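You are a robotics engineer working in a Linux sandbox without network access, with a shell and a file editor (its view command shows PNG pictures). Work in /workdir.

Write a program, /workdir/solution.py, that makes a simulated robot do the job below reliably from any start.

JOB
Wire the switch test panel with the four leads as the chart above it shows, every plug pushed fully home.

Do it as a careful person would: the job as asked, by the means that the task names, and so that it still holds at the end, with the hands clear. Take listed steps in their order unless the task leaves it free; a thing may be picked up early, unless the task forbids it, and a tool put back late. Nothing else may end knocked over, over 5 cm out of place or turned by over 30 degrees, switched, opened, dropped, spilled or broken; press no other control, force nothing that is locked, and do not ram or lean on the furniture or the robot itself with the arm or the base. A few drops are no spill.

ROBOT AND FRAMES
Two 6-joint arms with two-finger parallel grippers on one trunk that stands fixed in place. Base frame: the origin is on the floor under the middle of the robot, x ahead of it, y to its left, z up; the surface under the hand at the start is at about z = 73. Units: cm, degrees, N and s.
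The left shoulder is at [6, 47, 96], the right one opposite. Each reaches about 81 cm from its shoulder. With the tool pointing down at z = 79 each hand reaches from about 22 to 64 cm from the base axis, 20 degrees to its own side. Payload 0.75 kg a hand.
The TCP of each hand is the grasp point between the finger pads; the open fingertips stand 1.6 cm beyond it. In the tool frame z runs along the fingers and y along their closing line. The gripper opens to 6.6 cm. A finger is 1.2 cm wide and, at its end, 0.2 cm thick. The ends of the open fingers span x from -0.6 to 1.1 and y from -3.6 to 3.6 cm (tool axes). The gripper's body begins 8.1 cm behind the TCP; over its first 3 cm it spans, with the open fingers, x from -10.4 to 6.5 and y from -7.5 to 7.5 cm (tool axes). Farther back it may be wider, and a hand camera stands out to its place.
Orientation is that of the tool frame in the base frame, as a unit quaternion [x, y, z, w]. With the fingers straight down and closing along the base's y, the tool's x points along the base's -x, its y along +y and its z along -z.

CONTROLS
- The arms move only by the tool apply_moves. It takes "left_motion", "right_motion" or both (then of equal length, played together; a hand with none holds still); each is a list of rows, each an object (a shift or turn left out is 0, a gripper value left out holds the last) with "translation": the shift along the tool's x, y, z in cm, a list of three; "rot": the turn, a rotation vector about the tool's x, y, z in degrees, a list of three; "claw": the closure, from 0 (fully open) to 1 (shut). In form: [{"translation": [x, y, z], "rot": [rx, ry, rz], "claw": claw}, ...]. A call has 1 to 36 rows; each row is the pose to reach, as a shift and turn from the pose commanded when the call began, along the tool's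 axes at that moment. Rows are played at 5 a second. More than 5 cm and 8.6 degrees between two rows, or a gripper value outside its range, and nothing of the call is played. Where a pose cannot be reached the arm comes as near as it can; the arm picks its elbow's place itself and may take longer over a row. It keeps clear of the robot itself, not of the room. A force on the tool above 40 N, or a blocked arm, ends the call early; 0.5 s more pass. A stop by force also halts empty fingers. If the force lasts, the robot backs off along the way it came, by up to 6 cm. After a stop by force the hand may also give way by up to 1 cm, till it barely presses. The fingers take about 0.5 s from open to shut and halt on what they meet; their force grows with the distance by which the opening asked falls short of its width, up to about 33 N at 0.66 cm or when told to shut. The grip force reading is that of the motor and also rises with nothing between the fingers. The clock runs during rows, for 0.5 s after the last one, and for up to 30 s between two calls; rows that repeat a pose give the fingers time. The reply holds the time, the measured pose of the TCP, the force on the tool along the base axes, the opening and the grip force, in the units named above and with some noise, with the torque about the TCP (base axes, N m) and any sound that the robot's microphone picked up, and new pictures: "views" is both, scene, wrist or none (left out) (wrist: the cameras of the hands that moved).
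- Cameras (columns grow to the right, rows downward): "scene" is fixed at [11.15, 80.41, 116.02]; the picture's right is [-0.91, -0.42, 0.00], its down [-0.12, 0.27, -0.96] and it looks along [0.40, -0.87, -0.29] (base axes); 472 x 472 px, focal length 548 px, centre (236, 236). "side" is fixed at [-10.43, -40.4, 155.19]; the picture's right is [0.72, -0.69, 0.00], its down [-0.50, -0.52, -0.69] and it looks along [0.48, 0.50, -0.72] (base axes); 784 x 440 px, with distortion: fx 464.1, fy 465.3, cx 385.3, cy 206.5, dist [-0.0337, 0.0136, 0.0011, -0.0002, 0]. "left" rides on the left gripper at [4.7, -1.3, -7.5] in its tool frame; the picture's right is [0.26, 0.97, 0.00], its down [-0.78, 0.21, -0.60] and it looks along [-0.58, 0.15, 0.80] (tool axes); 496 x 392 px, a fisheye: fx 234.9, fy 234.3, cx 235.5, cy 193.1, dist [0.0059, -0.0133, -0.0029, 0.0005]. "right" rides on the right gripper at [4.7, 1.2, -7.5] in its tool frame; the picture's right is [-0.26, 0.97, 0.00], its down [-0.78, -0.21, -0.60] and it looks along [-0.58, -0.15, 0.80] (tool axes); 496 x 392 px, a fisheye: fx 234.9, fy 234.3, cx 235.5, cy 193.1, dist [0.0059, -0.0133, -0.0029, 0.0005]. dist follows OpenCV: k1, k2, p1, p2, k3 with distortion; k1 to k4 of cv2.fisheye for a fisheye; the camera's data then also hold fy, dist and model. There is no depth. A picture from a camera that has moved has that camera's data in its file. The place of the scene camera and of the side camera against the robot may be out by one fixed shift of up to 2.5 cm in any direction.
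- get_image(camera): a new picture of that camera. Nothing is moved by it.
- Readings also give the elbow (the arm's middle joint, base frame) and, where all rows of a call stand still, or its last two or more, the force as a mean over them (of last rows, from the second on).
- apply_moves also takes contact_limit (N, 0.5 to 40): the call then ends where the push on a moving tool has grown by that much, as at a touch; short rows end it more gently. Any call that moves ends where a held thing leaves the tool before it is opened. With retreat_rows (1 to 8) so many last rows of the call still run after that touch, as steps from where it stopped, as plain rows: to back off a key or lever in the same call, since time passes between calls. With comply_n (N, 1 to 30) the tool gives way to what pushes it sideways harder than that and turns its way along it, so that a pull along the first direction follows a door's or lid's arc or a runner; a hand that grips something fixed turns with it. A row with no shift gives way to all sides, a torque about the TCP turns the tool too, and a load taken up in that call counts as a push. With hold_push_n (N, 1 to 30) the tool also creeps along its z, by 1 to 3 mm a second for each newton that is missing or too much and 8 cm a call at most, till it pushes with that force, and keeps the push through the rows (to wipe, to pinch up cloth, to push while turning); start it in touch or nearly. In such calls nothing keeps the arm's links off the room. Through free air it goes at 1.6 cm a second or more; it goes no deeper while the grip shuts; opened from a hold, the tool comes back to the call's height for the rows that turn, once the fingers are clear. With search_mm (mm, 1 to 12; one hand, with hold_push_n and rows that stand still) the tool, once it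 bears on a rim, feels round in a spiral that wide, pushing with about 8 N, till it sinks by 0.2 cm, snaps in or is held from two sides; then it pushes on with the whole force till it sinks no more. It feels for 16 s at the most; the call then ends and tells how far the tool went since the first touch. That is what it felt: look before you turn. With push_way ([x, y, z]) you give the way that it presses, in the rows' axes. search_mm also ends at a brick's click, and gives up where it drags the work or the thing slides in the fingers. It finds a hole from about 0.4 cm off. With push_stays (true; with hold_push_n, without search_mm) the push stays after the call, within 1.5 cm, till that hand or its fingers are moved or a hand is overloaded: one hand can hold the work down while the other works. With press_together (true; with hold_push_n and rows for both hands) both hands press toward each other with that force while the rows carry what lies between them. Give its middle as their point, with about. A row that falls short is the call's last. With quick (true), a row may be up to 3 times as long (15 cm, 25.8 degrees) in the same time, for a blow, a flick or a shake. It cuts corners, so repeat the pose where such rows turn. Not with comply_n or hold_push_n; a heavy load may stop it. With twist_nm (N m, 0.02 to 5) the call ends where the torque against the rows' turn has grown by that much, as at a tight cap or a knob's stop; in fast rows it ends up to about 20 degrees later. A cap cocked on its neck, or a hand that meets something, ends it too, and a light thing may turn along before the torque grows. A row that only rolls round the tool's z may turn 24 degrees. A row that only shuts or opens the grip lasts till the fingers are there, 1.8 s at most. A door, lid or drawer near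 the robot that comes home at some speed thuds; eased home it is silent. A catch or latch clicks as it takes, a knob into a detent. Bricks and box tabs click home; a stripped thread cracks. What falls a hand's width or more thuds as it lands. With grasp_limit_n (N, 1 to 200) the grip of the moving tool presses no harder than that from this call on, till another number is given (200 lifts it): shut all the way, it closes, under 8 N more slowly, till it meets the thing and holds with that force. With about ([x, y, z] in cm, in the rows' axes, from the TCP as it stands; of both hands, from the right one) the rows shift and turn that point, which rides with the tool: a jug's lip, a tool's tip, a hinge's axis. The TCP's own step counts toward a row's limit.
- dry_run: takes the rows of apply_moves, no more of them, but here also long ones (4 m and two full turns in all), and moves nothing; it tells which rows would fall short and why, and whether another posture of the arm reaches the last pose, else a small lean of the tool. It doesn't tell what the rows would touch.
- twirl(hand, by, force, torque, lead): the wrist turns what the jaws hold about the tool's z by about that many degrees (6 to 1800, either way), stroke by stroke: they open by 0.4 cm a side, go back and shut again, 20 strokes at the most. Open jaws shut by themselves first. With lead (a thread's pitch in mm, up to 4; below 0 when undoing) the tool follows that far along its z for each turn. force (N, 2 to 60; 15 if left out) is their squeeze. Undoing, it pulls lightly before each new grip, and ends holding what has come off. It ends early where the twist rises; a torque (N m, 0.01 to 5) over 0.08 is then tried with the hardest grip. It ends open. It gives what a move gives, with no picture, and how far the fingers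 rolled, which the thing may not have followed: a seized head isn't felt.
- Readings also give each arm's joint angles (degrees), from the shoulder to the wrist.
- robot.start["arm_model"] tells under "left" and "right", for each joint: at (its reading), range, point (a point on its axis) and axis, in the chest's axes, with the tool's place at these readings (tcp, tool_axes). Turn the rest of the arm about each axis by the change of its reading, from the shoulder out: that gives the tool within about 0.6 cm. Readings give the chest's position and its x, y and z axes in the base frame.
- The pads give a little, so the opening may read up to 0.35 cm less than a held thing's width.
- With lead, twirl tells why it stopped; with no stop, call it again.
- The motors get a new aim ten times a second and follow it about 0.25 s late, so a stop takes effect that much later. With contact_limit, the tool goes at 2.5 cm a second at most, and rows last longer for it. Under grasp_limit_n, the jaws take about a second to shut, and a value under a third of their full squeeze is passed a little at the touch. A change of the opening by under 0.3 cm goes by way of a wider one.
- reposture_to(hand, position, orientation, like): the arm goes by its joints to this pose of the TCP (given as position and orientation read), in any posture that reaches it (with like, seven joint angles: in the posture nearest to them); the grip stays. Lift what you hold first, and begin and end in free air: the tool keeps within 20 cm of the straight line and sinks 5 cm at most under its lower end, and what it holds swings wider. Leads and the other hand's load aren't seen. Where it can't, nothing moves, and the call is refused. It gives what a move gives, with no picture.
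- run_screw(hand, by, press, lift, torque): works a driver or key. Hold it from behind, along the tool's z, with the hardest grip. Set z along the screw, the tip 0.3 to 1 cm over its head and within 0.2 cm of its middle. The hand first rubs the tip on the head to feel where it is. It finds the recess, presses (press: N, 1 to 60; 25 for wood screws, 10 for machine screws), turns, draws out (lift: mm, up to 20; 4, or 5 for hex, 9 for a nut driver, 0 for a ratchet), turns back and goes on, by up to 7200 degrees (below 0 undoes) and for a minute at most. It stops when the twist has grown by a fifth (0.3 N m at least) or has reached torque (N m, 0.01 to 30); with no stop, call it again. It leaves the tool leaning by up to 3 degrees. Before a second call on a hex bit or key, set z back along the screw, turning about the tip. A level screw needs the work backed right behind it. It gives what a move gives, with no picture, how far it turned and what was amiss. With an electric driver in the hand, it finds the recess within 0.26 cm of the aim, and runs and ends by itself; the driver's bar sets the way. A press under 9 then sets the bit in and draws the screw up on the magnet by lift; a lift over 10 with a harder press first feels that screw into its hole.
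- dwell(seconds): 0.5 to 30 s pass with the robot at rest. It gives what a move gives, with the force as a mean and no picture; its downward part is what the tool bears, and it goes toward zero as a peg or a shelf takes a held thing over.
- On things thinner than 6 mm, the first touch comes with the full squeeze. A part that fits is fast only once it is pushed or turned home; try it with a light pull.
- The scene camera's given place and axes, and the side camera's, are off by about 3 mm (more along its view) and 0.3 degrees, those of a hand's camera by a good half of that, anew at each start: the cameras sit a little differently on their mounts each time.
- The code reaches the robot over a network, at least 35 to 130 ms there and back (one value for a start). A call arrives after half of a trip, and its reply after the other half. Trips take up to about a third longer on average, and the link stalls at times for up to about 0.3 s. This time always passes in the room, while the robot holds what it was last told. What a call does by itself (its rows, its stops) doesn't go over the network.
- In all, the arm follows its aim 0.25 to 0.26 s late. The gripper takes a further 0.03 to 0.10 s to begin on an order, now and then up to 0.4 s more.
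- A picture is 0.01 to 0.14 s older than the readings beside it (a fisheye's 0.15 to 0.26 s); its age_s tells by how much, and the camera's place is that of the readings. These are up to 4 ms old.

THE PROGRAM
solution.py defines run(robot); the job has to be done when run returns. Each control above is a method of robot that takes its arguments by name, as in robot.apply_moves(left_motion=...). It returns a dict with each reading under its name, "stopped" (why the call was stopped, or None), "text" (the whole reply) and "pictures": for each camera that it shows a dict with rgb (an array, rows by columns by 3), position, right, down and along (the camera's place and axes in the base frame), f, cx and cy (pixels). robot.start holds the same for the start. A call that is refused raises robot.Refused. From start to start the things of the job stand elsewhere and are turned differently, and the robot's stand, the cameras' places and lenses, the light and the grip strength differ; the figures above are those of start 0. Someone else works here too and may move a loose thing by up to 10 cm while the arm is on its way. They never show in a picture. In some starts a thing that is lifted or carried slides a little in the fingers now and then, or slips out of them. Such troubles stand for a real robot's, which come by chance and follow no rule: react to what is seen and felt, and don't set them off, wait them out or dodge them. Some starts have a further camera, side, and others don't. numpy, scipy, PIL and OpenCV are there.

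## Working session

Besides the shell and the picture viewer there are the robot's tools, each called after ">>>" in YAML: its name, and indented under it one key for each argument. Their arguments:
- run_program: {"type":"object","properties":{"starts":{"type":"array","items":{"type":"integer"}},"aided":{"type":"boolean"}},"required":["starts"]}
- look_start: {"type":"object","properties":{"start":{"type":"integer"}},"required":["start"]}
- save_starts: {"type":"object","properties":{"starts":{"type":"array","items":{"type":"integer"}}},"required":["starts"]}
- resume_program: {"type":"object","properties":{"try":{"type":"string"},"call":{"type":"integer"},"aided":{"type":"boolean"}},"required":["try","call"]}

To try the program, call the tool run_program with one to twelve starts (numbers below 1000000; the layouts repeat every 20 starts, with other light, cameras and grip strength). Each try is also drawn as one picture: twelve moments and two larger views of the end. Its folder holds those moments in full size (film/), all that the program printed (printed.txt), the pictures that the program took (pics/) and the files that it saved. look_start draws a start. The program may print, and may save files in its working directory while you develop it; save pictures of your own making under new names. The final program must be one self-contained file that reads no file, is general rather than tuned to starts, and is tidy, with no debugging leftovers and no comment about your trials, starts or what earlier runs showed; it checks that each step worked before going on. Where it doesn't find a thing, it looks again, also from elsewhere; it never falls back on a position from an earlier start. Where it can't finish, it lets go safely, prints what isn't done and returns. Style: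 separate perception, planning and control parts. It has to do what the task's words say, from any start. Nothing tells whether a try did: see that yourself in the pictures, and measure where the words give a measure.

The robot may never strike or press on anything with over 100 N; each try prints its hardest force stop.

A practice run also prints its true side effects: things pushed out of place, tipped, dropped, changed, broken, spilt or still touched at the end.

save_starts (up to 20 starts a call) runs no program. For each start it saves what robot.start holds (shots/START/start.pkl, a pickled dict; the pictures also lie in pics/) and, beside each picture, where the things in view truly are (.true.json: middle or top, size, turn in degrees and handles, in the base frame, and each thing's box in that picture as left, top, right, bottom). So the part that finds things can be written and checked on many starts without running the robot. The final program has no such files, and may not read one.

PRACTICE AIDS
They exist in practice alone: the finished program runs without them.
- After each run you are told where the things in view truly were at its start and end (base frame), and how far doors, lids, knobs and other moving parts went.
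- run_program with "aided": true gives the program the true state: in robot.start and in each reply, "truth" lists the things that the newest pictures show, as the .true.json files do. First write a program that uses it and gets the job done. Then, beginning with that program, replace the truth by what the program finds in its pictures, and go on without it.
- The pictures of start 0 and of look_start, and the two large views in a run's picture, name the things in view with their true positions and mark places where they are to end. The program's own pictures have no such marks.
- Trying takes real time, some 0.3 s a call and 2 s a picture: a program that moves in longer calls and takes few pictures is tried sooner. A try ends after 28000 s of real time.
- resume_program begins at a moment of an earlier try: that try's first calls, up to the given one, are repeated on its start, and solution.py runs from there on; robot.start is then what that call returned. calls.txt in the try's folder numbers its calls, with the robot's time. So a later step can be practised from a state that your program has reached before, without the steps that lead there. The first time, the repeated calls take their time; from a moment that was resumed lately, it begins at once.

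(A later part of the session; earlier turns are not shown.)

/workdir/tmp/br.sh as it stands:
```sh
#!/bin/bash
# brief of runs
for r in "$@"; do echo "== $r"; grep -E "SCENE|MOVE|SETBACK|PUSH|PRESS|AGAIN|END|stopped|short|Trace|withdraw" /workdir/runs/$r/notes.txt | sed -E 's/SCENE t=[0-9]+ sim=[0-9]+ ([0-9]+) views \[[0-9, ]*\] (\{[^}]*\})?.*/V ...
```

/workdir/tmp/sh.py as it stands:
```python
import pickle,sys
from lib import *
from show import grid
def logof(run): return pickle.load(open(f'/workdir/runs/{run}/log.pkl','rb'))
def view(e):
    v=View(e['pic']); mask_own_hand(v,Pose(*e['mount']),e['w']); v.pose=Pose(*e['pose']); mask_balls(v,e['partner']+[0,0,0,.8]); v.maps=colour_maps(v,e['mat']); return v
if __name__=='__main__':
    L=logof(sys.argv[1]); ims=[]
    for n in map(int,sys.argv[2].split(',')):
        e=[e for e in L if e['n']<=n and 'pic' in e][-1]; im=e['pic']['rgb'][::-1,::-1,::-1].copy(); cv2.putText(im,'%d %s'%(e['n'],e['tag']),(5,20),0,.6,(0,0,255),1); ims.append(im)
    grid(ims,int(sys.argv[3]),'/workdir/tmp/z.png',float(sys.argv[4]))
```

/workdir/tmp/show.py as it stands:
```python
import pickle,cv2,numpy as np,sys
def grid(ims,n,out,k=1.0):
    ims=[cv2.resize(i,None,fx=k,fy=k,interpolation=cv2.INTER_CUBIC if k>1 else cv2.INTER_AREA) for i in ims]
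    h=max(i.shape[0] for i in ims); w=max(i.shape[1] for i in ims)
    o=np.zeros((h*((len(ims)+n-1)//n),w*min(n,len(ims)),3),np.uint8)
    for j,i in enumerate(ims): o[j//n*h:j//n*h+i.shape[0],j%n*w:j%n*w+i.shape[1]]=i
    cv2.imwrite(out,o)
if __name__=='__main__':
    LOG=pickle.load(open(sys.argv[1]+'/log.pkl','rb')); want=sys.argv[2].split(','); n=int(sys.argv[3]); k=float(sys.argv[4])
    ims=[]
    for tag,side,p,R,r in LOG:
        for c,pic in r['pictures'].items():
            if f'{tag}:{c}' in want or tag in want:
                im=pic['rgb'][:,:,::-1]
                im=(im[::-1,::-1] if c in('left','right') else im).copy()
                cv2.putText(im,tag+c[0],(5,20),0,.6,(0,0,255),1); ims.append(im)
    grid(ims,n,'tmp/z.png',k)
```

>>> run_program:
  starts: [40,42,63,47,49,71,52,53]
  aided: true

```text
start 40: the program ran to its end; ended at 1272 s after 561 calls; force stops 1, the hardest at 40 N; side effects: none; picture: runs/017_start40/film.png
truly, at the start (base frame, cm): red test lead middle [31.7, -7.7, 73.3]; red plug middle [42.5, -7.8, 73.6], turned -109.0 degrees; red plug middle [40.3, -14.3, 73.6], turned -109.0 degrees; yellow test lead middle [36.2, 24.8, 73.3]; yellow plug middle [44.8, 31.3, 73.6], turned -71.0 degrees; yellow plug middle [47.0, 24.9, 73.6], turned -71.0 degrees; blue test lead middle [32.5, -28.1, 73.3]; blue plug middle [40.9, -21.3, 73.6], turned -69.0 degrees; blue plug middle [43.3, -27.7, 73.6], turned -69.0 degrees; black test lead middle [24.2, -1.1, 73.3]; black plug middle [32.1, 6.1, 73.6], turned -65.0 degrees; black plug middle [35.0, 0.1, 73.6], turned -68.0 degrees
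truly, at the end (base frame, cm): red test lead middle [38.8, 22.2, 75.9]; red plug middle [48.6, 27.0, 78.0], turned -90.0 degrees; red plug middle [48.6, 17.5, 78.0], turned -90.0 degrees; yellow test lead middle [39.2, 5.1, 75.7]; yellow plug middle [48.6, 12.0, 78.0], turned -90.0 degrees; yellow plug middle [48.6, -2.5, 78.0], turned -91.0 degrees; blue test lead middle [39.0, -0.7, 76.0]; blue plug middle [48.6, 6.5, 78.0], turned -90.0 degrees; blue plug middle [48.6, -8.0, 78.0], turned -90.0 degrees; black test lead middle [38.7, -18.2, 76.1]; black plug middle [48.6, -13.5, 78.0], turned -90.0 degrees; black plug middle [48.6, -23.0, 78.0], turned -90.0 degrees; thumb nut middle [48.0, 60.0, 73.6], turned -90.0 degrees; thumb nut middle [54.5, 60.0, 73.6], turned -90.0 degrees
All four leads are plugged in as the chart shows.

start 42: the program ran to its end; ended at 1097 s after 558 calls; force stops 0; side effects: none; picture: runs/017_start42/film.png
truly, at the start (base frame, cm): red test lead middle [36.4, -10.6, 73.3]; red plug middle [45.6, -4.9, 73.6], turned -77.0 degrees; red plug middle [47.2, -11.6, 73.6], turned -77.0 degrees; yellow test lead middle [27.1, 26.8, 73.3]; yellow plug middle [37.8, 26.2, 73.6], turned -111.0 degrees; yellow plug middle [35.3, 19.9, 73.6], turned -111.0 degrees; blue test lead middle [30.6, -15.4, 73.4]; blue plug middle [40.8, -18.8, 73.7], turned -124.0 degrees; blue plug middle [37.0, -24.0, 73.6], turned -126.0 degrees; black test lead middle [34.6, 0.5, 73.3]; black plug middle [42.7, 7.5, 73.6], turned -67.0 degrees; black plug middle [45.3, 1.2, 73.6], turned -67.0 degrees
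truly, at the end (base frame, cm): red test lead middle [38.9, 22.0, 75.8]; red plug middle [48.6, 27.0, 78.0], turned -90.0 degrees; red plug middle [48.6, 17.5, 78.0], turned -90.0 degrees; yellow test lead middle [39.0, 4.8, 76.2]; yellow plug middle [48.6, 12.0, 78.0], turned -90.0 degrees; yellow plug middle [48.6, -2.5, 78.0], turned -90.0 degrees; blue test lead middle [39.0, -0.8, 76.2]; blue plug middle [48.6, 6.5, 78.0], turned -89.0 degrees; blue plug middle [48.6, -8.0, 78.0], turned -90.0 degrees; black test lead middle [38.8, -18.2, 75.9]; black plug middle [48.6, -13.5, 78.0], turned -90.0 degrees; black plug middle [48.6, -23.0, 78.0], turned -90.0 degrees; thumb nut middle [48.0, 60.0, 73.6], turned -90.0 degrees; thumb nut middle [54.5, 60.0, 73.6], turned -90.0 degrees
Trying again: the left arm has no safe way.
Trying again: the right arm has no safe way.
All four leads are plugged in as the chart shows.

start 63: the program ran to its end; ended at 1117 s after 531 calls; force stops 0; side effects: none; picture: runs/017_start63/film.png
truly, at the start (base frame, cm): red test lead middle [24.6, 0.0, 73.3]; red plug middle [34.1, 5.1, 73.6], turned -80.0 degrees; red plug middle [35.3, -1.6, 73.6], turned -80.0 degrees; yellow test lead middle [34.0, 24.4, 73.3]; yellow plug middle [40.4, 33.1, 73.6], turned -55.0 degrees; yellow plug middle [44.3, 27.6, 73.6], turned -55.0 degrees; blue test lead middle [28.4, -20.4, 73.3]; blue plug middle [36.9, -13.7, 73.6], turned -70.0 degrees; blue plug middle [39.2, -20.1, 73.6], turned -70.0 degrees; black test lead middle [35.9, 8.2, 73.3]; black plug middle [43.2, 12.9, 73.6], turned -53.0 degrees; black plug middle [47.2, 7.5, 73.6], turned -53.0 degrees
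truly, at the end (base frame, cm): red test lead middle [38.9, 27.2, 75.6]; red plug middle [48.6, 32.0, 77.9], turned -90.0 degrees; red plug middle [48.6, 22.5, 78.0], turned -90.0 degrees; yellow test lead middle [39.1, 9.8, 75.9]; yellow plug middle [48.6, 17.0, 78.0], turned -90.0 degrees; yellow plug middle [48.6, 2.5, 78.0], turned -90.0 degrees; blue test lead middle [39.0, 4.3, 76.1]; blue plug middle [48.6, 11.5, 78.0], turned -90.0 degrees; blue plug middle [48.6, -3.0, 78.0], turned -90.0 degrees; black test lead middle [39.8, -10.1, 76.0]; black plug middle [48.6, -8.5, 78.0], turned -90.0 degrees; black plug middle [48.6, -18.0, 78.0], turned -90.0 degrees; thumb nut middle [48.0, 65.0, 73.6], turned -90.0 degrees; rubber stamp middle [30.0, -79.8, 93.9], turned 180.0 degrees
Trying again: the right arm didn't get there (out of reach).
Trying again: the right arm didn't get there (out of reach).
All four leads are plugged in as the chart shows.

start 47: the program ran to its end; ended at 1442 s after 696 calls; force stops 2, the hardest at 40 N; side effects: none; picture: runs/017_start47/film.png
truly, at the start (base frame, cm): red test lead middle [31.3, -5.8, 73.3]; red plug middle [42.0, -4.3, 73.6], turned -100.0 degrees; red plug middle [40.8, -11.0, 73.6], turned -100.0 degrees; yellow test lead middle [27.7, 17.2, 73.3]; yellow plug middle [35.5, 24.5, 73.6], turned -66.0 degrees; yellow plug middle [38.4, 18.3, 73.6], turned -65.0 degrees; blue test lead middle [35.8, -24.1, 73.3]; blue plug middle [45.1, -18.6, 73.6], turned -78.0 degrees; blue plug middle [46.5, -25.3, 73.6], turned -78.0 degrees; black test lead middle [42.4, 15.2, 73.3]; black plug middle [48.4, 24.2, 73.6], turned -52.0 degrees; black plug middle [52.6, 18.8, 73.6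], turned -52.0 degrees
truly, at the end (base frame, cm): red test lead middle [43.8, 22.2, 75.9]; red plug middle [53.6, 27.0, 78.0], turned -90.0 degrees; red plug middle [53.6, 17.5, 78.0], turned -90.0 degrees; yellow test lead middle [44.0, 5.1, 76.1]; yellow plug middle [53.6, 12.0, 78.0], turned -90.0 degrees; yellow plug middle [53.6, -2.5, 78.0], turned -91.0 degrees; blue test lead middle [44.0, -0.7, 76.2]; blue plug middle [53.6, 6.5, 78.0], turned -90.0 degrees; blue plug middle [53.6, -8.0, 78.0], turned -90.0 degrees; black test lead middle [44.0, -18.4, 75.9]; black plug middle [53.6, -13.5, 78.0], turned 103.0 degrees; black plug middle [53.6, -23.0, 78.0], turned -97.0 degrees; thumb nut middle [53.0, 60.0, 73.6], turned -90.0 degrees
Trying again: the left arm has no safe way.
All four leads are plugged in as the chart shows.

start 49: the program ran to its end; ended at 1630 s after 677 calls; force stops 0; side effects: none; picture: runs/017_start49/film.png
truly, at the start (base frame, cm): red test lead middle [29.4, -6.2, 73.3]; red plug middle [37.0, 1.4, 73.6], turned -63.0 degrees; red plug middle [40.1, -4.7, 73.6], turned -63.0 degrees; yellow test lead middle [41.6, 18.5, 73.4]; yellow plug middle [50.5, 24.8, 73.6], turned -74.0 degrees; yellow plug middle [52.3, 18.2, 73.6], turned -73.0 degrees; blue test lead middle [40.8, -31.6, 73.2]; blue plug middle [47.4, -23.1, 73.6], turned -56.0 degrees; blue plug middle [51.2, -28.8, 73.6], turned -56.0 degrees; black test lead middle [34.2, 13.3, 73.3]; black plug middle [45.1, 12.9, 73.7], turned -111.0 degrees; black plug middle [42.5, 6.6, 73.6], turned -111.0 degrees
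truly, at the end (base frame, cm): red test lead middle [50.1, 21.1, 77.8]; red plug middle [53.6, 17.5, 78.0], turned -145.0 degrees; red plug middle [53.6, 27.0, 78.0], turned -90.0 degrees; yellow test lead middle [43.9, 4.5, 76.9]; yellow plug middle [53.6, 12.0, 78.0], turned -90.0 degrees; yellow plug middle [53.6, -2.5, 78.0], turned -91.0 degrees; blue test lead middle [44.3, -0.8, 75.8]; blue plug middle [53.6, 6.5, 77.9], turned -86.0 degrees; blue plug middle [53.6, -8.0, 78.0], turned -90.0 degrees; black test lead middle [44.6, -17.1, 77.7]; black plug middle [53.6, -23.0, 78.0], turned 89.0 degrees; black plug middle [53.6, -13.5, 78.0], turned -90.0 degrees; thumb nut middle [53.0, 60.0, 73.6], turned -90.0 degrees
Trying again: the blue plug is no longer where it was.
All four leads are plugged in as the chart shows.

start 71: the program ran to its end; ended at 867 s after 408 calls; force stops 0; side effects: none; picture: runs/017_start71/film.png
truly, at the start (base frame, cm): red test lead middle [38.7, -12.9, 73.3]; red plug middle [48.5, -8.5, 73.6], turned -84.0 degrees; red plug middle [49.2, -15.2, 73.6], turned -84.0 degrees; yellow test lead middle [37.0, 31.1, 73.3]; yellow plug middle [47.8, 32.2, 73.6], turned -103.0 degrees; yellow plug middle [46.2, 25.5, 73.6], turned -103.0 degrees; blue test lead middle [26.2, -16.9, 73.3]; blue plug middle [36.5, -13.6, 73.7], turned -91.0 degrees; blue plug middle [36.4, -20.4, 73.6], turned -91.0 degrees; black test lead middle [33.0, 16.2, 73.3]; black plug middle [43.7, 16.9, 73.6], turned -105.0 degrees; black plug middle [42.0, 10.3, 73.6], turned -105.0 degrees
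truly, at the end (base frame, cm): red test lead middle [48.0, 20.0, 75.2]; red plug middle [53.6, 17.5, 78.0], turned -90.0 degrees; red plug middle [53.6, 27.0, 78.0], turned -90.0 degrees; yellow test lead middle [44.0, 4.8, 76.2]; yellow plug middle [53.6, 12.0, 78.0], turned -90.0 degrees; yellow plug middle [53.6, -2.5, 78.0], turned -91.0 degrees; blue test lead middle [44.0, -0.8, 76.3]; blue plug middle [53.6, 6.4, 78.0], turned -89.0 degrees; blue plug middle [53.6, -8.0, 78.0], turned -90.0 degrees; black test lead middle [43.8, -18.2, 75.9]; black plug middle [53.6, -13.5, 78.0], turned -90.0 degrees; black plug middle [53.6, -23.0, 78.0], turned -90.0 degrees; thumb nut middle [53.0, 60.0, 73.6], turned -90.0 degrees
All four leads are plugged in as the chart shows.

start 52: the program ran to its end; ended at 1078 s after 505 calls; force stops 0; side effects: none; picture: runs/017_start52/film.png
truly, at the start (base frame, cm): red test lead middle [32.0, -13.9, 73.3]; red plug middle [40.5, -7.4, 73.6], turned -70.0 degrees; red plug middle [42.7, -13.7, 73.6], turned -70.0 degrees; yellow test lead middle [34.2, 29.5, 73.3]; yellow plug middle [45.0, 29.3, 73.6], turned -110.0 degrees; yellow plug middle [42.7, 22.9, 73.6], turned -110.0 degrees; blue test lead middle [30.6, -20.7, 73.4]; blue plug middle [41.3, -22.3, 73.7], turned -116.0 degrees; blue plug middle [38.3, -28.1, 73.6], turned -116.0 degrees; black test lead middle [29.1, 7.3, 73.3]; black plug middle [38.0, 13.3, 73.6], turned -74.0 degrees; black plug middle [39.9, 6.8, 73.6], turned -74.0 degrees
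truly, at the end (base frame, cm): red test lead middle [39.5, 21.0, 76.8]; red plug middle [48.6, 27.0, 78.0], turned 91.0 degrees; red plug middle [48.6, 17.5, 78.0], turned -90.0 degrees; yellow test lead middle [39.0, 4.8, 76.1]; yellow plug middle [48.6, 12.0, 78.0], turned -90.0 degrees; yellow plug middle [48.6, -2.5, 78.0], turned -91.0 degrees; blue test lead middle [39.0, -0.6, 76.3]; blue plug middle [48.6, 6.5, 78.0], turned -90.0 degrees; blue plug middle [48.6, -8.0, 78.0], turned -90.0 degrees; black test lead middle [38.7, -18.2, 76.0]; black plug middle [48.6, -13.5, 78.0], turned -90.0 degrees; black plug middle [48.6, -23.0, 78.0], turned -90.0 degrees; thumb nut middle [48.0, 60.0, 73.6], turned -90.0 degrees; thumb nut middle [54.5, 60.0, 73.6], turned -90.0 degrees
Trying again: the right arm didn't get there (out of reach).
All four leads are plugged in as the chart shows.

start 53: the program ran to its end; ended at 1087 s after 499 calls; force stops 1, the hardest at 40 N; side effects: none; picture: runs/017_start53/film.png
truly, at the start (base frame, cm): red test lead middle [29.5, -0.6, 73.3]; red plug middle [39.9, 2.1, 73.6], turned -93.0 degrees; red plug middle [39.6, -4.4, 73.6], turned -93.0 degrees; yellow test lead middle [35.4, 28.2, 73.3]; yellow plug middle [45.4, 24.3, 73.6], turned -130.0 degrees; yellow plug middle [41.0, 19.1, 73.6], turned -130.0 degrees; blue test lead middle [40.7, -9.5, 73.3]; blue plug middle [51.5, -9.2, 73.6], turned -107.0 degrees; blue plug middle [49.5, -15.7, 73.6], turned -107.0 degrees; black test lead middle [39.6, 10.1, 73.3]; black plug middle [48.0, 16.8, 73.6], turned -70.0 degrees; black plug middle [50.3, 10.5, 73.6], turned -70.0 degrees
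truly, at the end (base frame, cm): red test lead middle [45.0, 19.4, 77.0]; red plug middle [53.6, 27.0, 78.0], turned 91.0 degrees; red plug middle [53.5, 17.5, 78.0], turned 90.0 degrees; yellow test lead middle [44.0, 4.7, 76.3]; yellow plug middle [53.6, 12.0, 78.0], turned -90.0 degrees; yellow plug middle [53.6, -2.5, 78.0], turned -90.0 degrees; blue test lead middle [44.0, -0.7, 76.1]; blue plug middle [53.6, 6.5, 78.0], turned -89.0 degrees; blue plug middle [53.6, -8.0, 78.0], turned -90.0 degrees; black test lead middle [43.8, -19.2, 77.2]; black plug middle [53.6, -23.0, 78.0], turned 89.0 degrees; black plug middle [53.6, -13.5, 78.0], turned 90.0 degrees; thumb nut middle [53.0, 60.0, 73.6], turned -90.0 degrees
Trying again: the left arm didn't get there (out of reach).
Trying again: the left arm didn't get there (out of reach).
All four leads are plugged in as the chart shows.
```

```bash
cd /workdir && tmp/br.sh 017_start40 017_start47 017_start49 017_start53 | cut -c1-260
```

```text
== 017_start40
 |V6   
[8] black [-15.16 -2.06] 22 right tilt 40  cost 2.0 -> (([-17.5, -18. ]), -20)
[23] black [-17.95 2.95] 47 right tilt 40  cost 2.1 -> (([-19., 8.]), 40)
[38] yellow [-5.55 29.27] 19 left tilt 40  cost 7.6 -> (([-16., 22.]), 80)
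[55] yellow [-15.86 22.05] 82 left tilt 5  CABLE cost 10.7 -> (([-14.5, 18. ]), 80)
[70] yellow [-14.45 18.02] 80 left tilt 5  CABLE cost 10.5 -> (([-14.5, 22. ]), 80)
[85] yellow [-4.79 20.34] 70 left tilt 5  CABLE cost 10.2 -> (([-10., 14.]), 20)
[100] yellow [-10.76 15.25] 28 left tilt 40  cost 3.5 -> 4 ok(-15.0)
[137] yellow [-14.01 17.42] 75 left tilt 40  FOULED cost 6.9 -> (([-17.5, 16. ]), 80)
[152] yellow [-17.14 15.66] 81 left tilt 40  FOULED cost 6.0 -> 2 ok(0.0)
[191] red [-7.65 -9.8 ] -18 right tilt 46  cost 7.6 -> (([-20.5, 16. ]), 60)
[207] red [-12.64 -11.63] -44 left tilt 40  cost 2.5 -> (([-14.5, 14. ]), 80)
[223] red [-20.1 15.39] 83 left tilt 40  FOULED cost 6.3 -> 0 ok(0.0)
[258] red [-12.67 15.38] -50 left tilt 30  CABLE cost 5.1 -> (([-11.5, 20. ]), -40)
[264] ! ['stopped in row 1 (left hand): the force on the tool passed its limit at 40 N (the readings are from after the stop); the commanded pose is now the measured one']
[275] red [-12.71 15.04] -50 left tilt 5  CABLE cost 6.5 -> (([-11.5, 20. ]), -40)
[292] red [-11.98 18.21] -50 left tilt 40  FOULED cost 5.6 -> 1 ok(0.0)
[325] blue [ -9.26 -23.45] 22 right tilt 40  cost 5.2 -> (([-14.5, -8. ]), 40)
[340] blue [ -6.92 -28.78] -26 right tilt 40  cost 3.7 -> 5 ok(0.0)
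[380] blue [-8.4 -2.21] 27 right tilt 30  CABLE cost 8.6 -> (([-14.5, 12. ]), 60)
[396] blue [-14.5 11.43] 75 left tilt 40  cost 2.5 -> 3 ok(0.0)
[433] black [-17.41 -17.66] -47 right tilt 40  cost 5.3 -> (([-19., -20.]), -20) |V12   
[458] black [-19.03 -19.78] -30 right tilt 40  cost 3.8 -> (([-19., -24.]), -20) |V12   
[484] black [-18.94 -24. ] -32 right tilt 40  cost 5.3 -> 7 ok(0.0)
[524] black [-22.32 -5.74] 107 right tilt 40  cost 1.8 -> 6 ok(0.0)
[561] MOVE none
[561] END t=2023
== 017_start47
 |V6   
[8] yellow [-16.8 16.32] 24 left tilt 33 open 1.9 cost 4.8 -> (([-10., 0.]), 0)
[25] yellow [-18.91 21.53] 70 left tilt 40  cost 3.2 -> 2 ok(0.0)
[62] yellow [-9.18 -0.12] -35 left tilt 40  cost 3.0 -> 4 no[86]
[112] ! ['stopped in row 1 (left hand): the force on the tool passed its limit at 40 N (the readings are from after the stop); the commanded pose is now the measured one'] ok(-15.0)
[121] red [-13.21 -6.24] -10 right tilt 40  cost 2.9 -> (([-20.5, 4. ]), 20)
[136] blue [-10.14 -20.68] 13 right tilt 40  cost 4.9 -> (([-20.5, -4. ]), 60)
[151] blue [ -8.49 -26.57] -25 right tilt 40  cost 4.1 -> 5 ok(0.0)
[191] blue [-20.15 -1.93] 82 right tilt 40  cost 4.9 -> 3 no[229]
[231] PRESS ('blue', 3, 28.0, 0.0) no[252] |V4 {3: 0.16639768007479877} 
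[260] AGAIN ('blue', 3, 0.16639768007479877)
[261] PRESS ('blue', 3, 0.0, 0.16639768007479877)
[276] ! ['stopped in row 1 (left hand): the force on the tool passed its limit at 40 N (the readings are from after the stop); the commanded pose is now the measured one'] no[277]
[285] black [-6.69 22.05] 39 left tilt 0 rev  cost 14.2 -> (([-23.5, -4. ]), 140)
[301] black [-25.04 -6.5 ] 162 right tilt 33  cost 14.3 -> (([-20.5, -4. ]), 120)
[316] black [-22.67 -7.58] 166 right tilt 18  cost 14.3 -> (([-20.5, -4. ]), 120)
[331] black [-22.1 -7.39] 165 right tilt 0  cost 15.3 -> (([-20.5, -4. ]), 120)
[347] black [-21.41 -8.52] 164 right tilt 33  cost 16.4 -> (([-20.5, -4. ]), 120)
[362] black [-2.73 13.27] 40 left tilt 30 open 1.9 CABLE cost 17.0 -> (([-11.5, 14. ]), 20)
[384] red [-20.4 3.85] 30 left tilt 40  cost 6.6 -> (([-16., 16.]), 40)
[400] red [-18.3 -13.62] -41 left tilt 40  cost 3.1 -> (([-23.5, 12. ]), -40)
[415] red [-17.92 15.3 ] -39 left tilt 33  cost 2.1 -> 0
[416] SETBACK the left arm has no safe way 
[423] red [-17.92 15.28] -39 left tilt 40  cost 3.2 -> 0 ok(0.0)
[458] black [-2.24 12.94] 36 left tilt 30 open 1.9 CABLE cost 15.6 -> (([-17.5, 10. ]), 60)
[476] red [-22.01 11.47] -94 left tilt 30  CABLE cost 5.1 -> (([-25., 14.]), -100)
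[493] red [-24.78 14.31] -107 left tilt 46  cost 2.9 -> 1 ok(0.0)
[529] yellow [-11.49 11.67] 57 left tilt 40  cost 2.4 -> 2 no[553] no[572] no[590] ok(0.0)
[622] black [-17.79 10.21] 77 right tilt 40  cost 4.1 -> 7 ok(0.0)
[659] black [-18.13 -13.19] 155 right tilt 40  cost 4.1 -> 6 ok(0.0)
[696] MOVE none
[696] END t=2414
== 017_start49
 |V6   
[8] blue [ -7.8 -25.26] 35 right tilt 40  cost 3.2 -> (([ -8.5, -10. ]), 20)
[23] blue [ -3.8 -29.03] -28 right tilt 40  cost 2.3 -> (([-14.5, -28. ]), -20)
[26] SETBACK the blue plug is no longer where it was 
[27] withdraw the blue plug is no longer where it was
[34] blue [ -3.83 -29.02] -28 right tilt 33  cost 3.6 -> (([-14.5, -28. ]), -20)
[49] black [-12.66 4.66] -23 left tilt 40  cost 7.1 -> (([-17.5, -16. ]), -60)
[65] black [-17.64 -15.37] -69 right tilt 33  cost 7.4 -> (([-25., -24.]), -60)
[80] black [-24.86 -23.35] -83 right tilt 40  cost 5.8 -> (([-17.5, -20. ]), -40)
[96] black [-17.88 -19.84] -49 right tilt 40  cost 7.5 -> 6 ok(0.0)
[139] black [-10.77 3.85] 54 left tilt -20 rev open 1.9 cost 7.9 -> (([-23.5, -10. ]), 120)
[155] black [-23.53 -5.56] 173 right tilt 33  cost 5.7 -> 7 ok(0.0)
[198] red [-17.87 -0.9 ] 25 right tilt 40  cost 5.6 -> (([-26.5, 16. ]), 80)
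[214] red [-14.9 -6.28] -9 left tilt 33  cost 4.9 -> 0 ok(0.0)
[250] yellow [-9.7 27.26] 78 left tilt 40 open 2.5 cost 2.8 -> (([-19., 26.]), 0)
[265] red [-28.77 21.13] 158 left tilt 0  cost 3.4 -> (([-14.5, 18. ]), -80)
[281] red [-17.28 24.83] -171 left tilt 5  CABLE cost 6.7 -> (([-17.5, 18. ]), -100)
[297] red [-17.32 18.81] -119 left tilt 40  cost 2.1 -> 1 ok(0.0)
[336] yellow [-18.99 26.13] 9 left tilt 40  cost 3.4 -> 2 ok(0.0)
[376] yellow [-17.82 2.13] -74 left tilt 30  CABLE cost 8.1 -> (([-20.5, 0. ]), -80)
[391] yellow [-20.13 -0.17] -84 left tilt 30  CABLE cost 8.1 -> (([-16., 0.]), -80)
[406] yellow [-17.29 -0.12] -84 left tilt 40  FOULED cost 7.4 -> 4 no[432] ok(-28.0)
[461] blue [ -8.95 -12.19] 4 right tilt 40  cost 4.2 -> (([-16., -6.]), 20)
[476] blue [-14.32 -27.21] -40 right tilt 40  cost 3.7 -> 5 ok(0.0)
[513] blue [-12.69 -0.81] 52 left tilt -20 rev  cost 6.4 -> (([-20.5, 2. ]), -140)
[530] blue [-19.82 3.13] 158 left tilt 0  cost 4.2 -> (([-20.5, -2. ]), -120)
[545] blue [-20.54 2.05] 175 left tilt -20 rev  cost 5.9 -> (([-25., 0.]), -140)
[560] blue [-20.69 4.75] 165 left tilt 18  cost 5.4 -> (([-20.5, -2. ]), -120)
[575] blue [-21.38 1. ] -161 left tilt 0  cost 5.3 -> (([-19., -2.]), -120)
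[591] blue [-20.66 0.97] -169 left tilt 0 rev  cost 7.0 -> (([-19., -2.]), -120)
[609] blue [-20.6 1.56] -172 left tilt -40 rev  cost 9.1 -> (([-16., 12.]), 60)
[625] blue [-14.69 12.1 ] 106 left tilt 0  cost 4.0 -> (([-16., 12.]), 60)
[641] blue [-15.88 11.85] 91 left tilt 33  cost 5.8 -> 3 ok(0.0)
[677] MOVE none
[677] END t=2803
== 017_start53
 |V6   
[8] red [-15.26 0.16] -3 left tilt 40  cost 2.8 -> (([-23.5, 20. ]), 60)
[24] black [-4.81 8.35] 20 left tilt 40  cost 8.3 -> (([-25., -18.]), -60)
[31] ! ["left hand out of reach, approached as far as the arm can: row 3 (row 3: the arm would meet the robot's body; short by 1.3 cm and 0.0 degrees)"]
[31] short True [ 0.35 2.27 -1.5 -0.25 -1.21 0.93]
[39] red [-15.42 -5.48] -35 left tilt 40  cost 1.8 -> (([-20.5, 10. ]), 20)
[55] blue [ -3.63 -11.19] -16 right tilt 46  cost 4.7 -> (([-10., -4.]), 0)
[70] blue [ -5.69 -17.68] -17 right tilt 40  cost 3.5 -> 5 ok(0.0)
[109] blue [-7.94 -2.12] 26 right tilt 40  cost 4.2 -> 3 ok(28.0)
[148] black [-14.83 7.33] 18 left tilt 40  cost 2.5 -> (([-20.5, -10. ]), -40)
[163] yellow [-14.1 17.23] -40 left tilt 40  cost 5.2 -> 4 ok(-15.0)
[199] yellow [-10.25 17.42] 67 left tilt 40  cost 2.1 -> 2 ok(0.0)
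[249] red [-25.46 16.62] 93 left tilt 40  cost 2.6 -> 0
[250] ! ["left hand out of reach, approached as far as the arm can: row 14 (row 14: the arm can't take that pose from this posture; short by 1.3 cm and 5.0 degrees)"]
[250] short False [ 0.02 0.01 0. -1.87 -0.06 1.99]
[250] SETBACK the left arm didn't get there (out of reach) 
[257] red [-25.48 16.66] 93 left tilt 33  cost 3.9 -> 0 ok(0.0)
[296] red [-8.59 13.87] -77 left tilt 30  CABLE cost 5.4 -> (([-13., 20.]), -60)
[302] ! ['stopped in row 1 (left hand): the force on the tool passed its limit at 40 N (the readings are from after the stop); the commanded pose is now the measured one']
[313] red [-8.48 13.17] -65 left tilt 40  FOULED cost 5.6 -> 1 ok(0.0)
[350] black [-24.58 5.98] -103 left tilt 40  cost 4.4 -> (([-20.5, -16. ]), -40)
[351] ! ["left hand out of reach, approached as far as the arm can: row 13 (row 13: the arm can't take that pose from this posture; short by 2.6 cm and 7.0 degrees)"]
[351] short False [-0.02 -0.05 0.01 4. 0.05 -4. ]
[351] SETBACK the left arm didn't get there (out of reach) 
[358] black [-24.58 5.99] -103 left tilt 33  cost 5.8 -> (([-23.5, -16. ]), -40)
[377] black [-13.93 8.29] -100 left tilt 40  cost 2.7 -> (([-20.5, -6. ]), -20)
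[392] black [-19.21 -3.7 ] -80 left tilt 40  cost 6.0 -> (([-20.5, -16. ]), -40)
[408] black [-15.46 15.91] 120 left tilt 0  cost 4.2 -> (([-20.5, -4. ]), 0)
[425] black [-23.01 -16.69] -94 right tilt 40  cost 3.3 -> 7 ok(0.0)
[464] black [-18.62 -14.54] 100 right tilt 40  cost 1.9 -> 6 ok(0.0)
[499] MOVE none
[499] END t=1833
```

View /workdir/runs/017_start49/film.png

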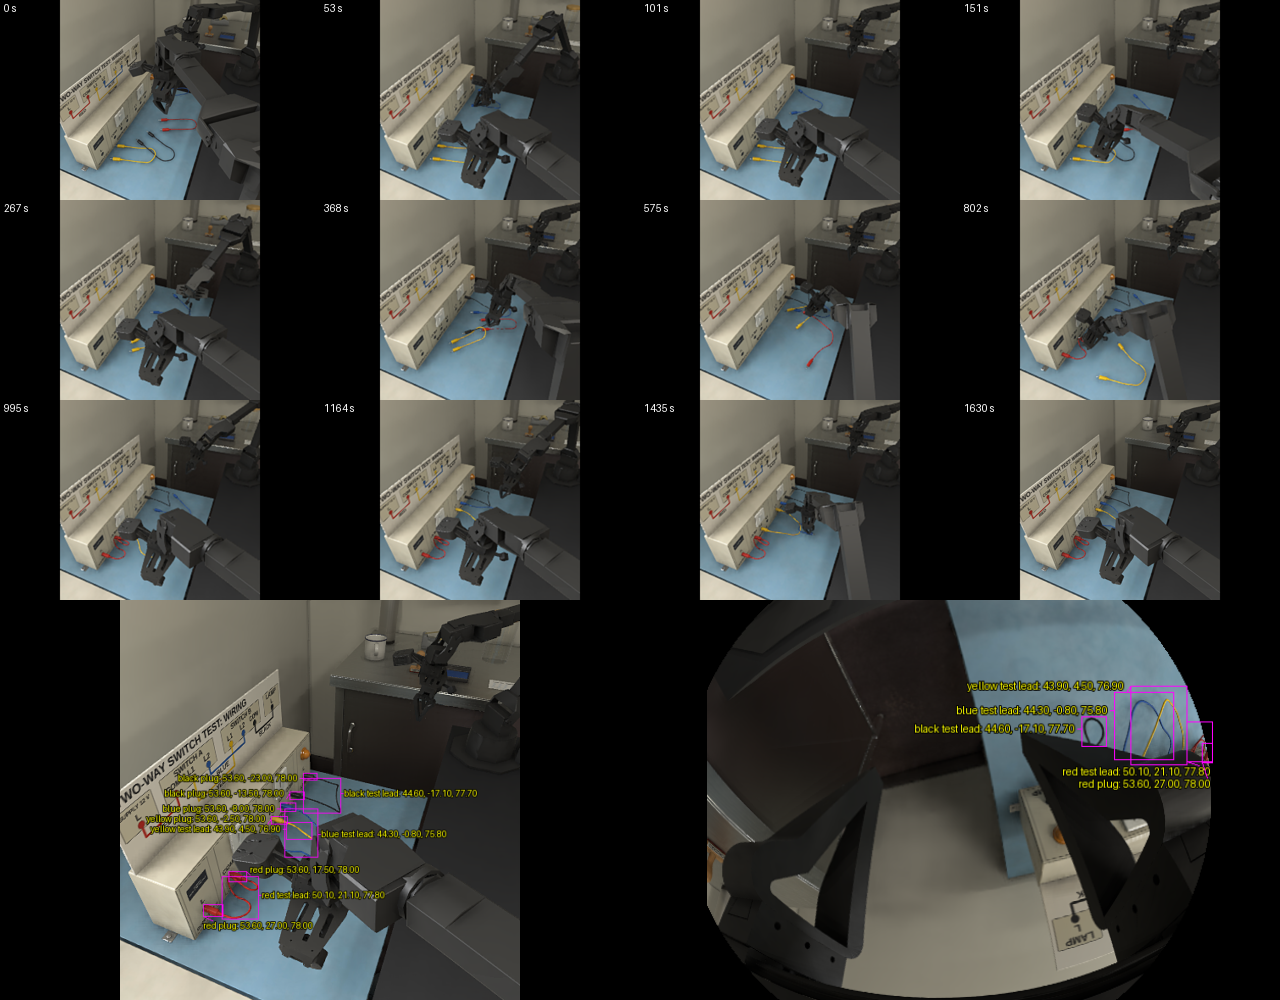

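```bash
cd /workdir && awk -F'[][]' '$2>=258 && $2<=276' runs/017_start40/notes.txt | cut -c1-260; echo; awk -F'[][]' '$2>=296 && $2<=314' runs/017_start53/notes.txt | cut -c1-260; echo; awk -F'[][]' '($2>=84 && $2<=114) || ($2>=205 && $2<=286)' runs/017_start47/notes.txt | cut -c1-420
```

```text
[258] SCENE t=1053 sim=638 4 views [0, 2, 4]  red:(-12.7,15.4,0.7,-50|0.87) blue:(-6.9,-29.8,0.7,23|0.92) (-9.2,-23.5,0.6,22|0.91) black:(-17.4,-17.7,0.6,-46|0.89) (-27.7,11.4,0.7,91|0.76)
[258] MOVE t=1055 red [-12.67  15.38] -50 left tilt 30  open 3.2  CABLE cost 5.1 -> (array([-11.5,  20. ]), -40)
[259]    plug [-12.64  15.17   0.75] -50.6 0.71 0.92
[264]    ! ['stopped in row 1 (left hand): the force on the tool passed its limit at 40 N (the readings are from after the stop); the commanded pose is now the measured one']
[265]    inhand [0. 0. 0.] tip [-11.89  13.01   3.95] true-mid [ 1.03 -0.5  -3.28] (-51, 90)
[265]   took 1.73 [0. 0. 0.]
[266]    inhand [0. 0. 0.] tip [-9.52 18.17  4.07] true-mid [-0.93 -5.27 -3.39] (-51, 90)
[275] SCENE t=1115 sim=679 4 views [0, 2, 4]  red:(-12.7,15.0,0.7,-50|0.88) blue:(-6.9,-29.8,0.7,22|0.92) (-9.2,-23.4,0.6,22|0.91) black:(-17.4,-17.7,0.7,-46|0.88) (-27.7,11.4,0.7,90|0.80)
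[275] MOVE t=1117 red [-12.71  15.04] -50 left tilt 5  open 3.2  CABLE cost 6.5 -> (array([-11.5,  20. ]), -40)
[276]    plug [-12.69  14.89   0.7 ] -50.4 0.71 0.91

[296] SCENE t=1052 sim=608 4 views [0, 2, 3, 4, 5]  red:(-8.6,13.9,0.6,-77|0.80) black:(-24.6,5.8,0.6,-98|0.96) (-19.1,5.9,0.5,-106|0.93)
[296] MOVE t=1056 red [-8.59 13.87] -77 left tilt 30  open 3.2  CABLE cost 5.4 -> (array([-13.,  20.]), -60)
[297]    plug [-8.72 13.68  0.87] -72.9 0.73 1.0
[302]    ! ['stopped in row 1 (left hand): the force on the tool passed its limit at 40 N (the readings are from after the stop); the commanded pose is now the measured one']
[303]    inhand [0. 0. 0.] tip [-9.06 12.17  3.85] true-mid [ 0.41 -1.64 -3.05] (100, 87)
[303]   took 1.05 [0. 0. 0.]
[304]    inhand [0. 0. 0.] tip [-12.07  18.21   3.55] true-mid [ 3.99 -7.42 -2.78] (100, 87)
[313] SCENE t=1125 sim=657 4 views [0, 2, 3, 4, 5]  red:(-8.5,13.2,0.7,-65|0.81) black:(-24.6,5.9,0.5,-99|0.95) (-19.1,5.7,0.5,-106|0.94)
[313] MOVE t=1126 red [-8.48 13.17] -65 left tilt 40  open 3.2 FOULED  cost 5.6 -> 1
[314]    plug [-8.55 13.04  0.83] -67.1 0.69 1.0

[86]    pushed -.27/-.15/.09 -.13/-.03/-.02 -.13/-.15/-.08 -.12/-.15/-.10 -.12/-.16/-.11 -.12/-.16/-.12 -.10/-.16/-.16 -.11/-.06/-.30 -.07/.13/-.52 -.10/.21/-.54 -.08/.33/-.54 -.06/.35/-.42 -.10/.30/-.44
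[86]   PUSH False roll -15.0 q [ 54.  57.  59. -41.  36.  85.]
[87]    inhand [-0.1   0.13  0.01] tip [-0.03 -4.14  4.37] true-mid [ 0.03  0.01 -0.04] (-1, 87)
[88]    inhand [-0.07  0.1   0.31] tip [-1.4  -4.6   5.05] true-mid [ 0.   -0.03 -0.06] (-1, 89)
[91]    inhand [-0.06  0.14 -0.35] tip [-0.6  -4.57  5.1 ] true-mid [ 0.1   0.04 -0.09] (-1, 89)
[92]    inhand [-0.07  0.16 -0.51] tip [-0.42 -4.45  5.13] true-mid [ 0.12  0.03 -0.12] (-1, 89)
[93]    inhand [-0.11  0.16 -0.17] tip [-0.35 -4.31  4.99] true-mid [ 0.05  0.   -0.09] (-1, 89)
[94]    inhand [-0.11  0.17 -0.48] tip [-0.29 -4.37  4.9 ] true-mid [-0.01 -0.03 -0.09] (-1, 89)
[95]    inhand [-0.11  0.18 -0.55] tip [-0.32 -4.45  4.95] true-mid [ 0.02 -0.05 -0.13] (-1, 89)
[95]    lined -1.46/-.08/.09 -1.04/-.11/.03 -.75/-.07/-.05 -.51/-.05/.03 -.41/.05/.12 -.40/.13/-.04 -.31/.11/-.11 -.29/.03/.00
[111]    ! ['heard: snap']
[112]    ! ['stopped in row 1 (left hand): the force on the tool passed its limit at 40 N (the readings are from after the stop); the commanded pose is now the measured one']
[113]    pushed -.16/-.00/-.02 -.00/.03/-.03 .02/.02/-.03 .03/-.03/-.04 .04/-.04/-.05 .12/.00/.03 .27/.08/.08 .51/.05/.08 .79/.05/.06 .86/.00/-.05 .87/.00/-.05 .94/.00/-.03 1.11/.02/.14 1.18/.06/.18 1.21/.05/.19 1.35/.05/.19 1.37/.04/.10 1.37/.04/.07
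[113]   PUSH True roll -15.0 q [ 53.  60.  53. -39.  38.  83.]
[229]    ! ['heard: snap']
[229]    pushed -.34/-.03/-.00 -.11/-.14/-.03 .12/.04/.02 .19/.12/-.08 .23/.09/-.13 .24/.10/-.15 .26/.09/-.14 .38/.01/-.17 .41/.00/-.19 .54/-.04/-.09 .62/-.02/-.10 .82/-.11/.06 .87/-.10/.12 .95/-.09/.13 .95/-.10/.11 1.04/-.09/.07 1.06/-.08/.05 1.14/-.06/.04 1.15/-.05/.03 1.16/-.05/.01 1.16/-.04/.01 1.17/-.04/.01 1.18/-.04/.01 1.20/-.05/.00 1.36/-.01/-.02 1.39/-.01/-.02 1.38/-.11/.01
[229]   PUSH False roll 28.0 q [ 54.  64.  48. 137. -26. -84.]
[230]    inhand [ 0.14 -0.08  6.01] tip [1.48 4.53 4.88] true-mid [-0.28 -0.04  0.03] (0, 87)
[231]   PRESS ('blue', 3, 28.0, 0.0)
[252]    pushed 1.46/-.01/-.03 1.46/.02/-.09 1.45/.04/-.11 1.51/.03/-.13 1.57/.01/-.10 1.59/.01/-.08 1.59/.00/-.05 1.60/.01/-.06 1.58/.03/-.09 1.60/.03/-.09 1.60/.06/-.11 1.65/.08/-.09 1.66/.09/-.07 1.65/.06/-.08 1.67/.07/-.07 1.68/.06/-.04 1.71/.06/-.05 1.70/.06/-.05 1.69/-.12/.03
[252]   PUSH False roll 29.0 q [ 53.  65.  46. 143. -26. -91.]
[260] SCENE t=850 sim=480 4 views [2, 3, 4, 5] {3: 0.16639768007479877} red:(-20.4,3.9,0.6,30|0.96) (-15.1,-12.2,0.7,-14|0.94) black:(-6.7,22.0,0.5,39|0.88) (-2.5,16.8,0.7,38|0.64)
[260] AGAIN ('blue', 3, 0.16639768007479877)
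[261]   PRESS ('blue', 3, 0.0, 0.16639768007479877)
[276]    ! ['stopped in row 1 (left hand): the force on the tool passed its limit at 40 N (the readings are from after the stop); the commanded pose is now the measured one']
[277]    pushed 1.28/-.00/-.00 1.29/-.02/-.01 1.29/-.03/-.01 1.30/-.04/-.02 1.31/-.03/-.02 1.31/-.05/-.02 1.31/-.02/-.03 1.31/-.03/-.03 1.32/-.02/-.04 1.33/-.04/-.04 1.30/-.02/-.05 1.29/-.02/-.05
[277]   PUSH False roll -0.0 q [ 50.  51.  70. -47.  42.  81.]
[285] SCENE t=899 sim=522 4 views [2, 3, 4, 5]  red:(-20.4,3.9,0.6,30|0.96) (-15.1,-12.2,0.7,-14|0.95) black:(-6.7,22.0,0.5,39|0.89) (-2.5,16.8,0.7,36|0.65)
[285] MOVE t=908 black [-6.69 22.05] 39 left tilt 0 rev open 3.2   cost 14.2 -> (array([-23.5,  -4. ]), 140)
[286]    plug [-6.83 22.05  0.71] 38.1 0.68 0.83
```

```bash
cd /workdir/tmp && cat > fc.py <<'EOF'
import sys
from sh import *
L=logof(sys.argv[1]); a,b=map(int,sys.argv[2:4])
np.set_printoptions(precision=2,suppress=True,linewidth=200)
for e in L:
    if a<=e['n']<=b: print(e['n'],e['tag'],e['side'],'F',np.array(e['F']),'w',e['w'],'tool',e['tool'][0],'cmd-tool',e['cmd'][0]-e['tool'][0])
EOF
python fc.py 017_start40 258 268; python fc.py 017_start53 296 306; python fc.py 017_start47 100 113;  python fc.py 017_start47 262 278; cat th.py
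```

```text
258 survey right F [ 0.6  2.4 -8.5] w 6.6 tool [ 27.17 -36.07  99.47] cmd-tool [0.07 0.09 0.5 ]
259 take left F [-6.   4.8  1.5] w 3.19 tool [31.31 23.63 82.45] cmd-tool [-0.06 -0.21 -0.29]
260 take left F [-5.7  4.3  6.6] w 3.19 tool [32.66 22.14 76.86] cmd-tool [ 0.01 -0.05 -0.1 ]
261 take left F [-1.2  2.3 -5.2] w 3.19 tool [32.91 22.22 77.07] cmd-tool [ 0.48 -0.23  0.84]
262 take left F [-4.8  4.9  6.8] w 3.19 tool [33.5  21.81 75.09] cmd-tool [-0.07 -0.15 -0.33]
263 take left F [-12.4   9.9  13.4] w 3.19 tool [33.53 21.78 75.  ] cmd-tool [ 0.13 -0.13 -0.5 ]
264 take left F [ 2.6 -2.1  0.7] w 1.73 tool [33.34 21.44 75.  ] cmd-tool [0. 0. 0.]
265 take left F [ 6.6 -5.7 -8.7] w 1.73 tool [32.4  22.02 78.28] cmd-tool [0.14 0.17 0.32]
266 lay left F [ 8.4 -6.2 -7.1] w 1.73 tool [33.62 25.95 78.41] cmd-tool [0.23 0.02 0.32]
267 lay left F [-6.   3.8  6.8] w 1.73 tool [33.62 26.   75.02] cmd-tool [ 0.46  0.   -0.36]
268 lay left F [ 1.5 -2.8  0.3] w 2.6 tool [33.59 25.91 75.05] cmd-tool [ 0.49  0.09 -0.39]
296 survey right F [8.2 5.8 1.3] w 6.55 tool [ 26.44 -36.23  98.83] cmd-tool [-0.15 -0.37  0.16]
297 take left F [-12.3   3.3   2.2] w 3.17 tool [44.65 21.55 83.09] cmd-tool [-0.03  0.59 -0.22]
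298 take left F [-8.6  6.1  5.7] w 3.17 tool [44.55 19.77 77.21] cmd-tool [-0.23  0.31 -0.38]
299 take left F [ 3.6 -0.4  4.3] w 3.17 tool [44.07 19.7  76.81] cmd-tool [-0.77  0.65 -0.74]
300 take left F [-8.3  5.2  7.3] w 3.17 tool [44.54 19.03 74.85] cmd-tool [-0.29  0.32 -0.37]
301 take left F [4.9 0.4 8.7] w 3.16 tool [44.4  19.04 74.61] cmd-tool [-1.02  0.7  -0.92]
302 take left F [-5.9  0.9  2.5] w 1.05 tool [43.61 18.75 74.57] cmd-tool [0. 0. 0.]
303 take left F [ 9.  -6.2 -9.1] w 1.05 tool [43.09 20.42 77.67] cmd-tool [ 0.18 -0.01  0.95]
304 lay left F [10.3 -4.3 -6.6] w 1.05 tool [38.57 25.84 77.5 ] cmd-tool [0.26 0.01 0.75]
305 lay left F [-6.6  3.6  6.3] w 1.05 tool [39.06 25.22 74.72] cmd-tool [-0.06 -0.11 -0.38]
306 lay left F [-5.6  4.6  5.5] w 2.62 tool [39.06 25.16 74.71] cmd-tool [-0.06 -0.05 -0.37]
100 in left F [-13.8  12.4   4.6] w 1.17 tool [51.44 -2.02 79.31] cmd-tool [0.85 0.48 0.23]
101 in left F [-13.6  10.7   4.7] w 1.17 tool [51.52 -1.98 79.37] cmd-tool [1.05 0.66 0.33]
102 in left F [-15.6  14.5   4.1] w 1.17 tool [51.66 -1.89 79.41] cmd-tool [1.12 0.65 0.32]
103 in left F [-16.6  16.4   3.2] w 1.17 tool [51.9  -1.92 79.4 ] cmd-tool [1.03 0.64 0.28]
104 in left F [-20.   21.    5.1] w 1.17 tool [52.18 -1.92 79.38] cmd-tool [0.92 0.49 0.18]
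105 in left F [-22.9  23.5   6.5] w 1.17 tool [52.26 -2.   79.29] cmd-tool [1.04 0.52 0.23]
106 in left F [-17.3  13.    3.4] w 1.17 tool [52.27 -2.01 79.3 ] cmd-tool [1.26 0.41 0.85]
107 in left F [-24.8  21.6   0.3] w 1.17 tool [52.35 -1.99 79.33] cmd-tool [1.79 0.58 1.65]
108 in left F [-23.   17.2  -1.6] w 1.18 tool [52.51 -1.98 79.49] cmd-tool [2.17 0.82 2.17]
109 in left F [-28.5  24.4   0.7] w 1.17 tool [52.58 -1.95 79.53] cmd-tool [2.19 0.8  1.97]
110 in left F [-25.3  18.8   3.4] w 1.17 tool [52.61 -1.95 79.53] cmd-tool [2.15 0.89 1.57]
111 in left F [-20.6  11.8   1.8] w 1.17 tool [52.75 -1.93 79.52] cmd-tool [2.27 1.22 1.28]
112 in left F [ 1.6 -2.2  0.4] w 1.17 tool [52.77 -1.96 79.45] cmd-tool [0. 0. 0.]
113 in left F [  8.9 -13.8  -4.2] w 1.17 tool [52.77 -1.95 79.42] cmd-tool [ 0.06 -0.27  1.18]
262 again left F [-10.5  11.6   4.3] w 2.57 tool [52.26  6.48 79.27] cmd-tool [ 0.09  0.04 -0.72]
263 again left F [ 12.4 -16.6  -7.6] w 2.57 tool [52.35  6.82 79.07] cmd-tool [ 0.27 -0.16  1.43]
264 again left F [-11.3  14.5   3.2] w 2.57 tool [52.45  6.79 79.22] cmd-tool [ 0.11  0.05 -0.69]
265 again left F [-6.5  4.6  4.3] w 1.37 tool [52.52  6.71 79.27] cmd-tool [ 0.04  0.13 -0.74]
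266 again left F [-10.7   9.8   5.8] w 1.37 tool [52.52  6.71 79.27] cmd-tool [ 0.18  0.13 -0.75]
267 again left F [-16.4  15.    4.3] w 1.37 tool [52.53  6.7  79.27] cmd-tool [ 0.49  0.34 -0.55]
268 again left F [-18.7  14.6   5.2] w 1.36 tool [52.54  6.68 79.28] cmd-tool [ 0.8   0.56 -0.38]
269 again left F [-21.   14.6   3.5] w 1.36 tool [52.55  6.67 79.27] cmd-tool [ 1.1   0.78 -0.18]
270 again left F [-18.8   7.6   5.4] w 1.36 tool [52.56  6.67 79.27] cmd-tool [1.41 0.99 0.01]
271 again left F [-26.6  17.2   3.9] w 1.36 tool [52.56  6.66 79.27] cmd-tool [1.71 1.2  0.19]
272 again left F [-20.    5.    4.2] w 1.36 tool [52.56  6.68 79.26] cmd-tool [2.04 1.41 0.4 ]
273 again left F [-25.2   7.4   2.3] w 1.36 tool [52.56  6.68 79.26] cmd-tool [2.35 1.64 0.6 ]
274 again left F [-26.1   7.3   3.7] w 1.36 tool [52.57  6.67 79.25] cmd-tool [2.66 1.87 0.8 ]
275 again left F [-35.3  15.1   3. ] w 1.36 tool [52.58  6.67 79.25] cmd-tool [2.96 2.08 1.01]
276 again left F [ 0.1 -0.5  0.5] w 1.36 tool [52.55  6.68 79.25] cmd-tool [0. 0. 0.]
277 again left F [ 5.2 -6.  -1.5] w 1.36 tool [52.54  6.68 79.25] cmd-tool [ 0.02 -0.11  0.33]
278 again left F [ 1.3 -0.4  0.2] w 2.64 tool [52.54  6.68 79.25] cmd-tool [ 0.02 -0.11  0.33]
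import sys,pickle,numpy as np
np.set_printoptions(precision=2,suppress=True,linewidth=200)
run=sys.argv[1]; L=pickle.load(open(f'/workdir/runs/{run}/log.pkl','rb'))
# history of seated plugs' truth
last={}
for e in L:
    for t in e.get('truth') or []:
        if t['name'].endswith(' plug') and t['centre'][2]>77.5 and t['centre'][2]<78.4 and e['tag']=='survey':
            c=np.array(t['centre']); key=(t['name'],round(c[1]/2))
            v=np.r_[c,t['yaw'],t['tilt']]
            if key not in last or np.abs(last[key]-v)[:3].max()>0.04:
                print(e['n'],t['name'],v); last[key]=v
```

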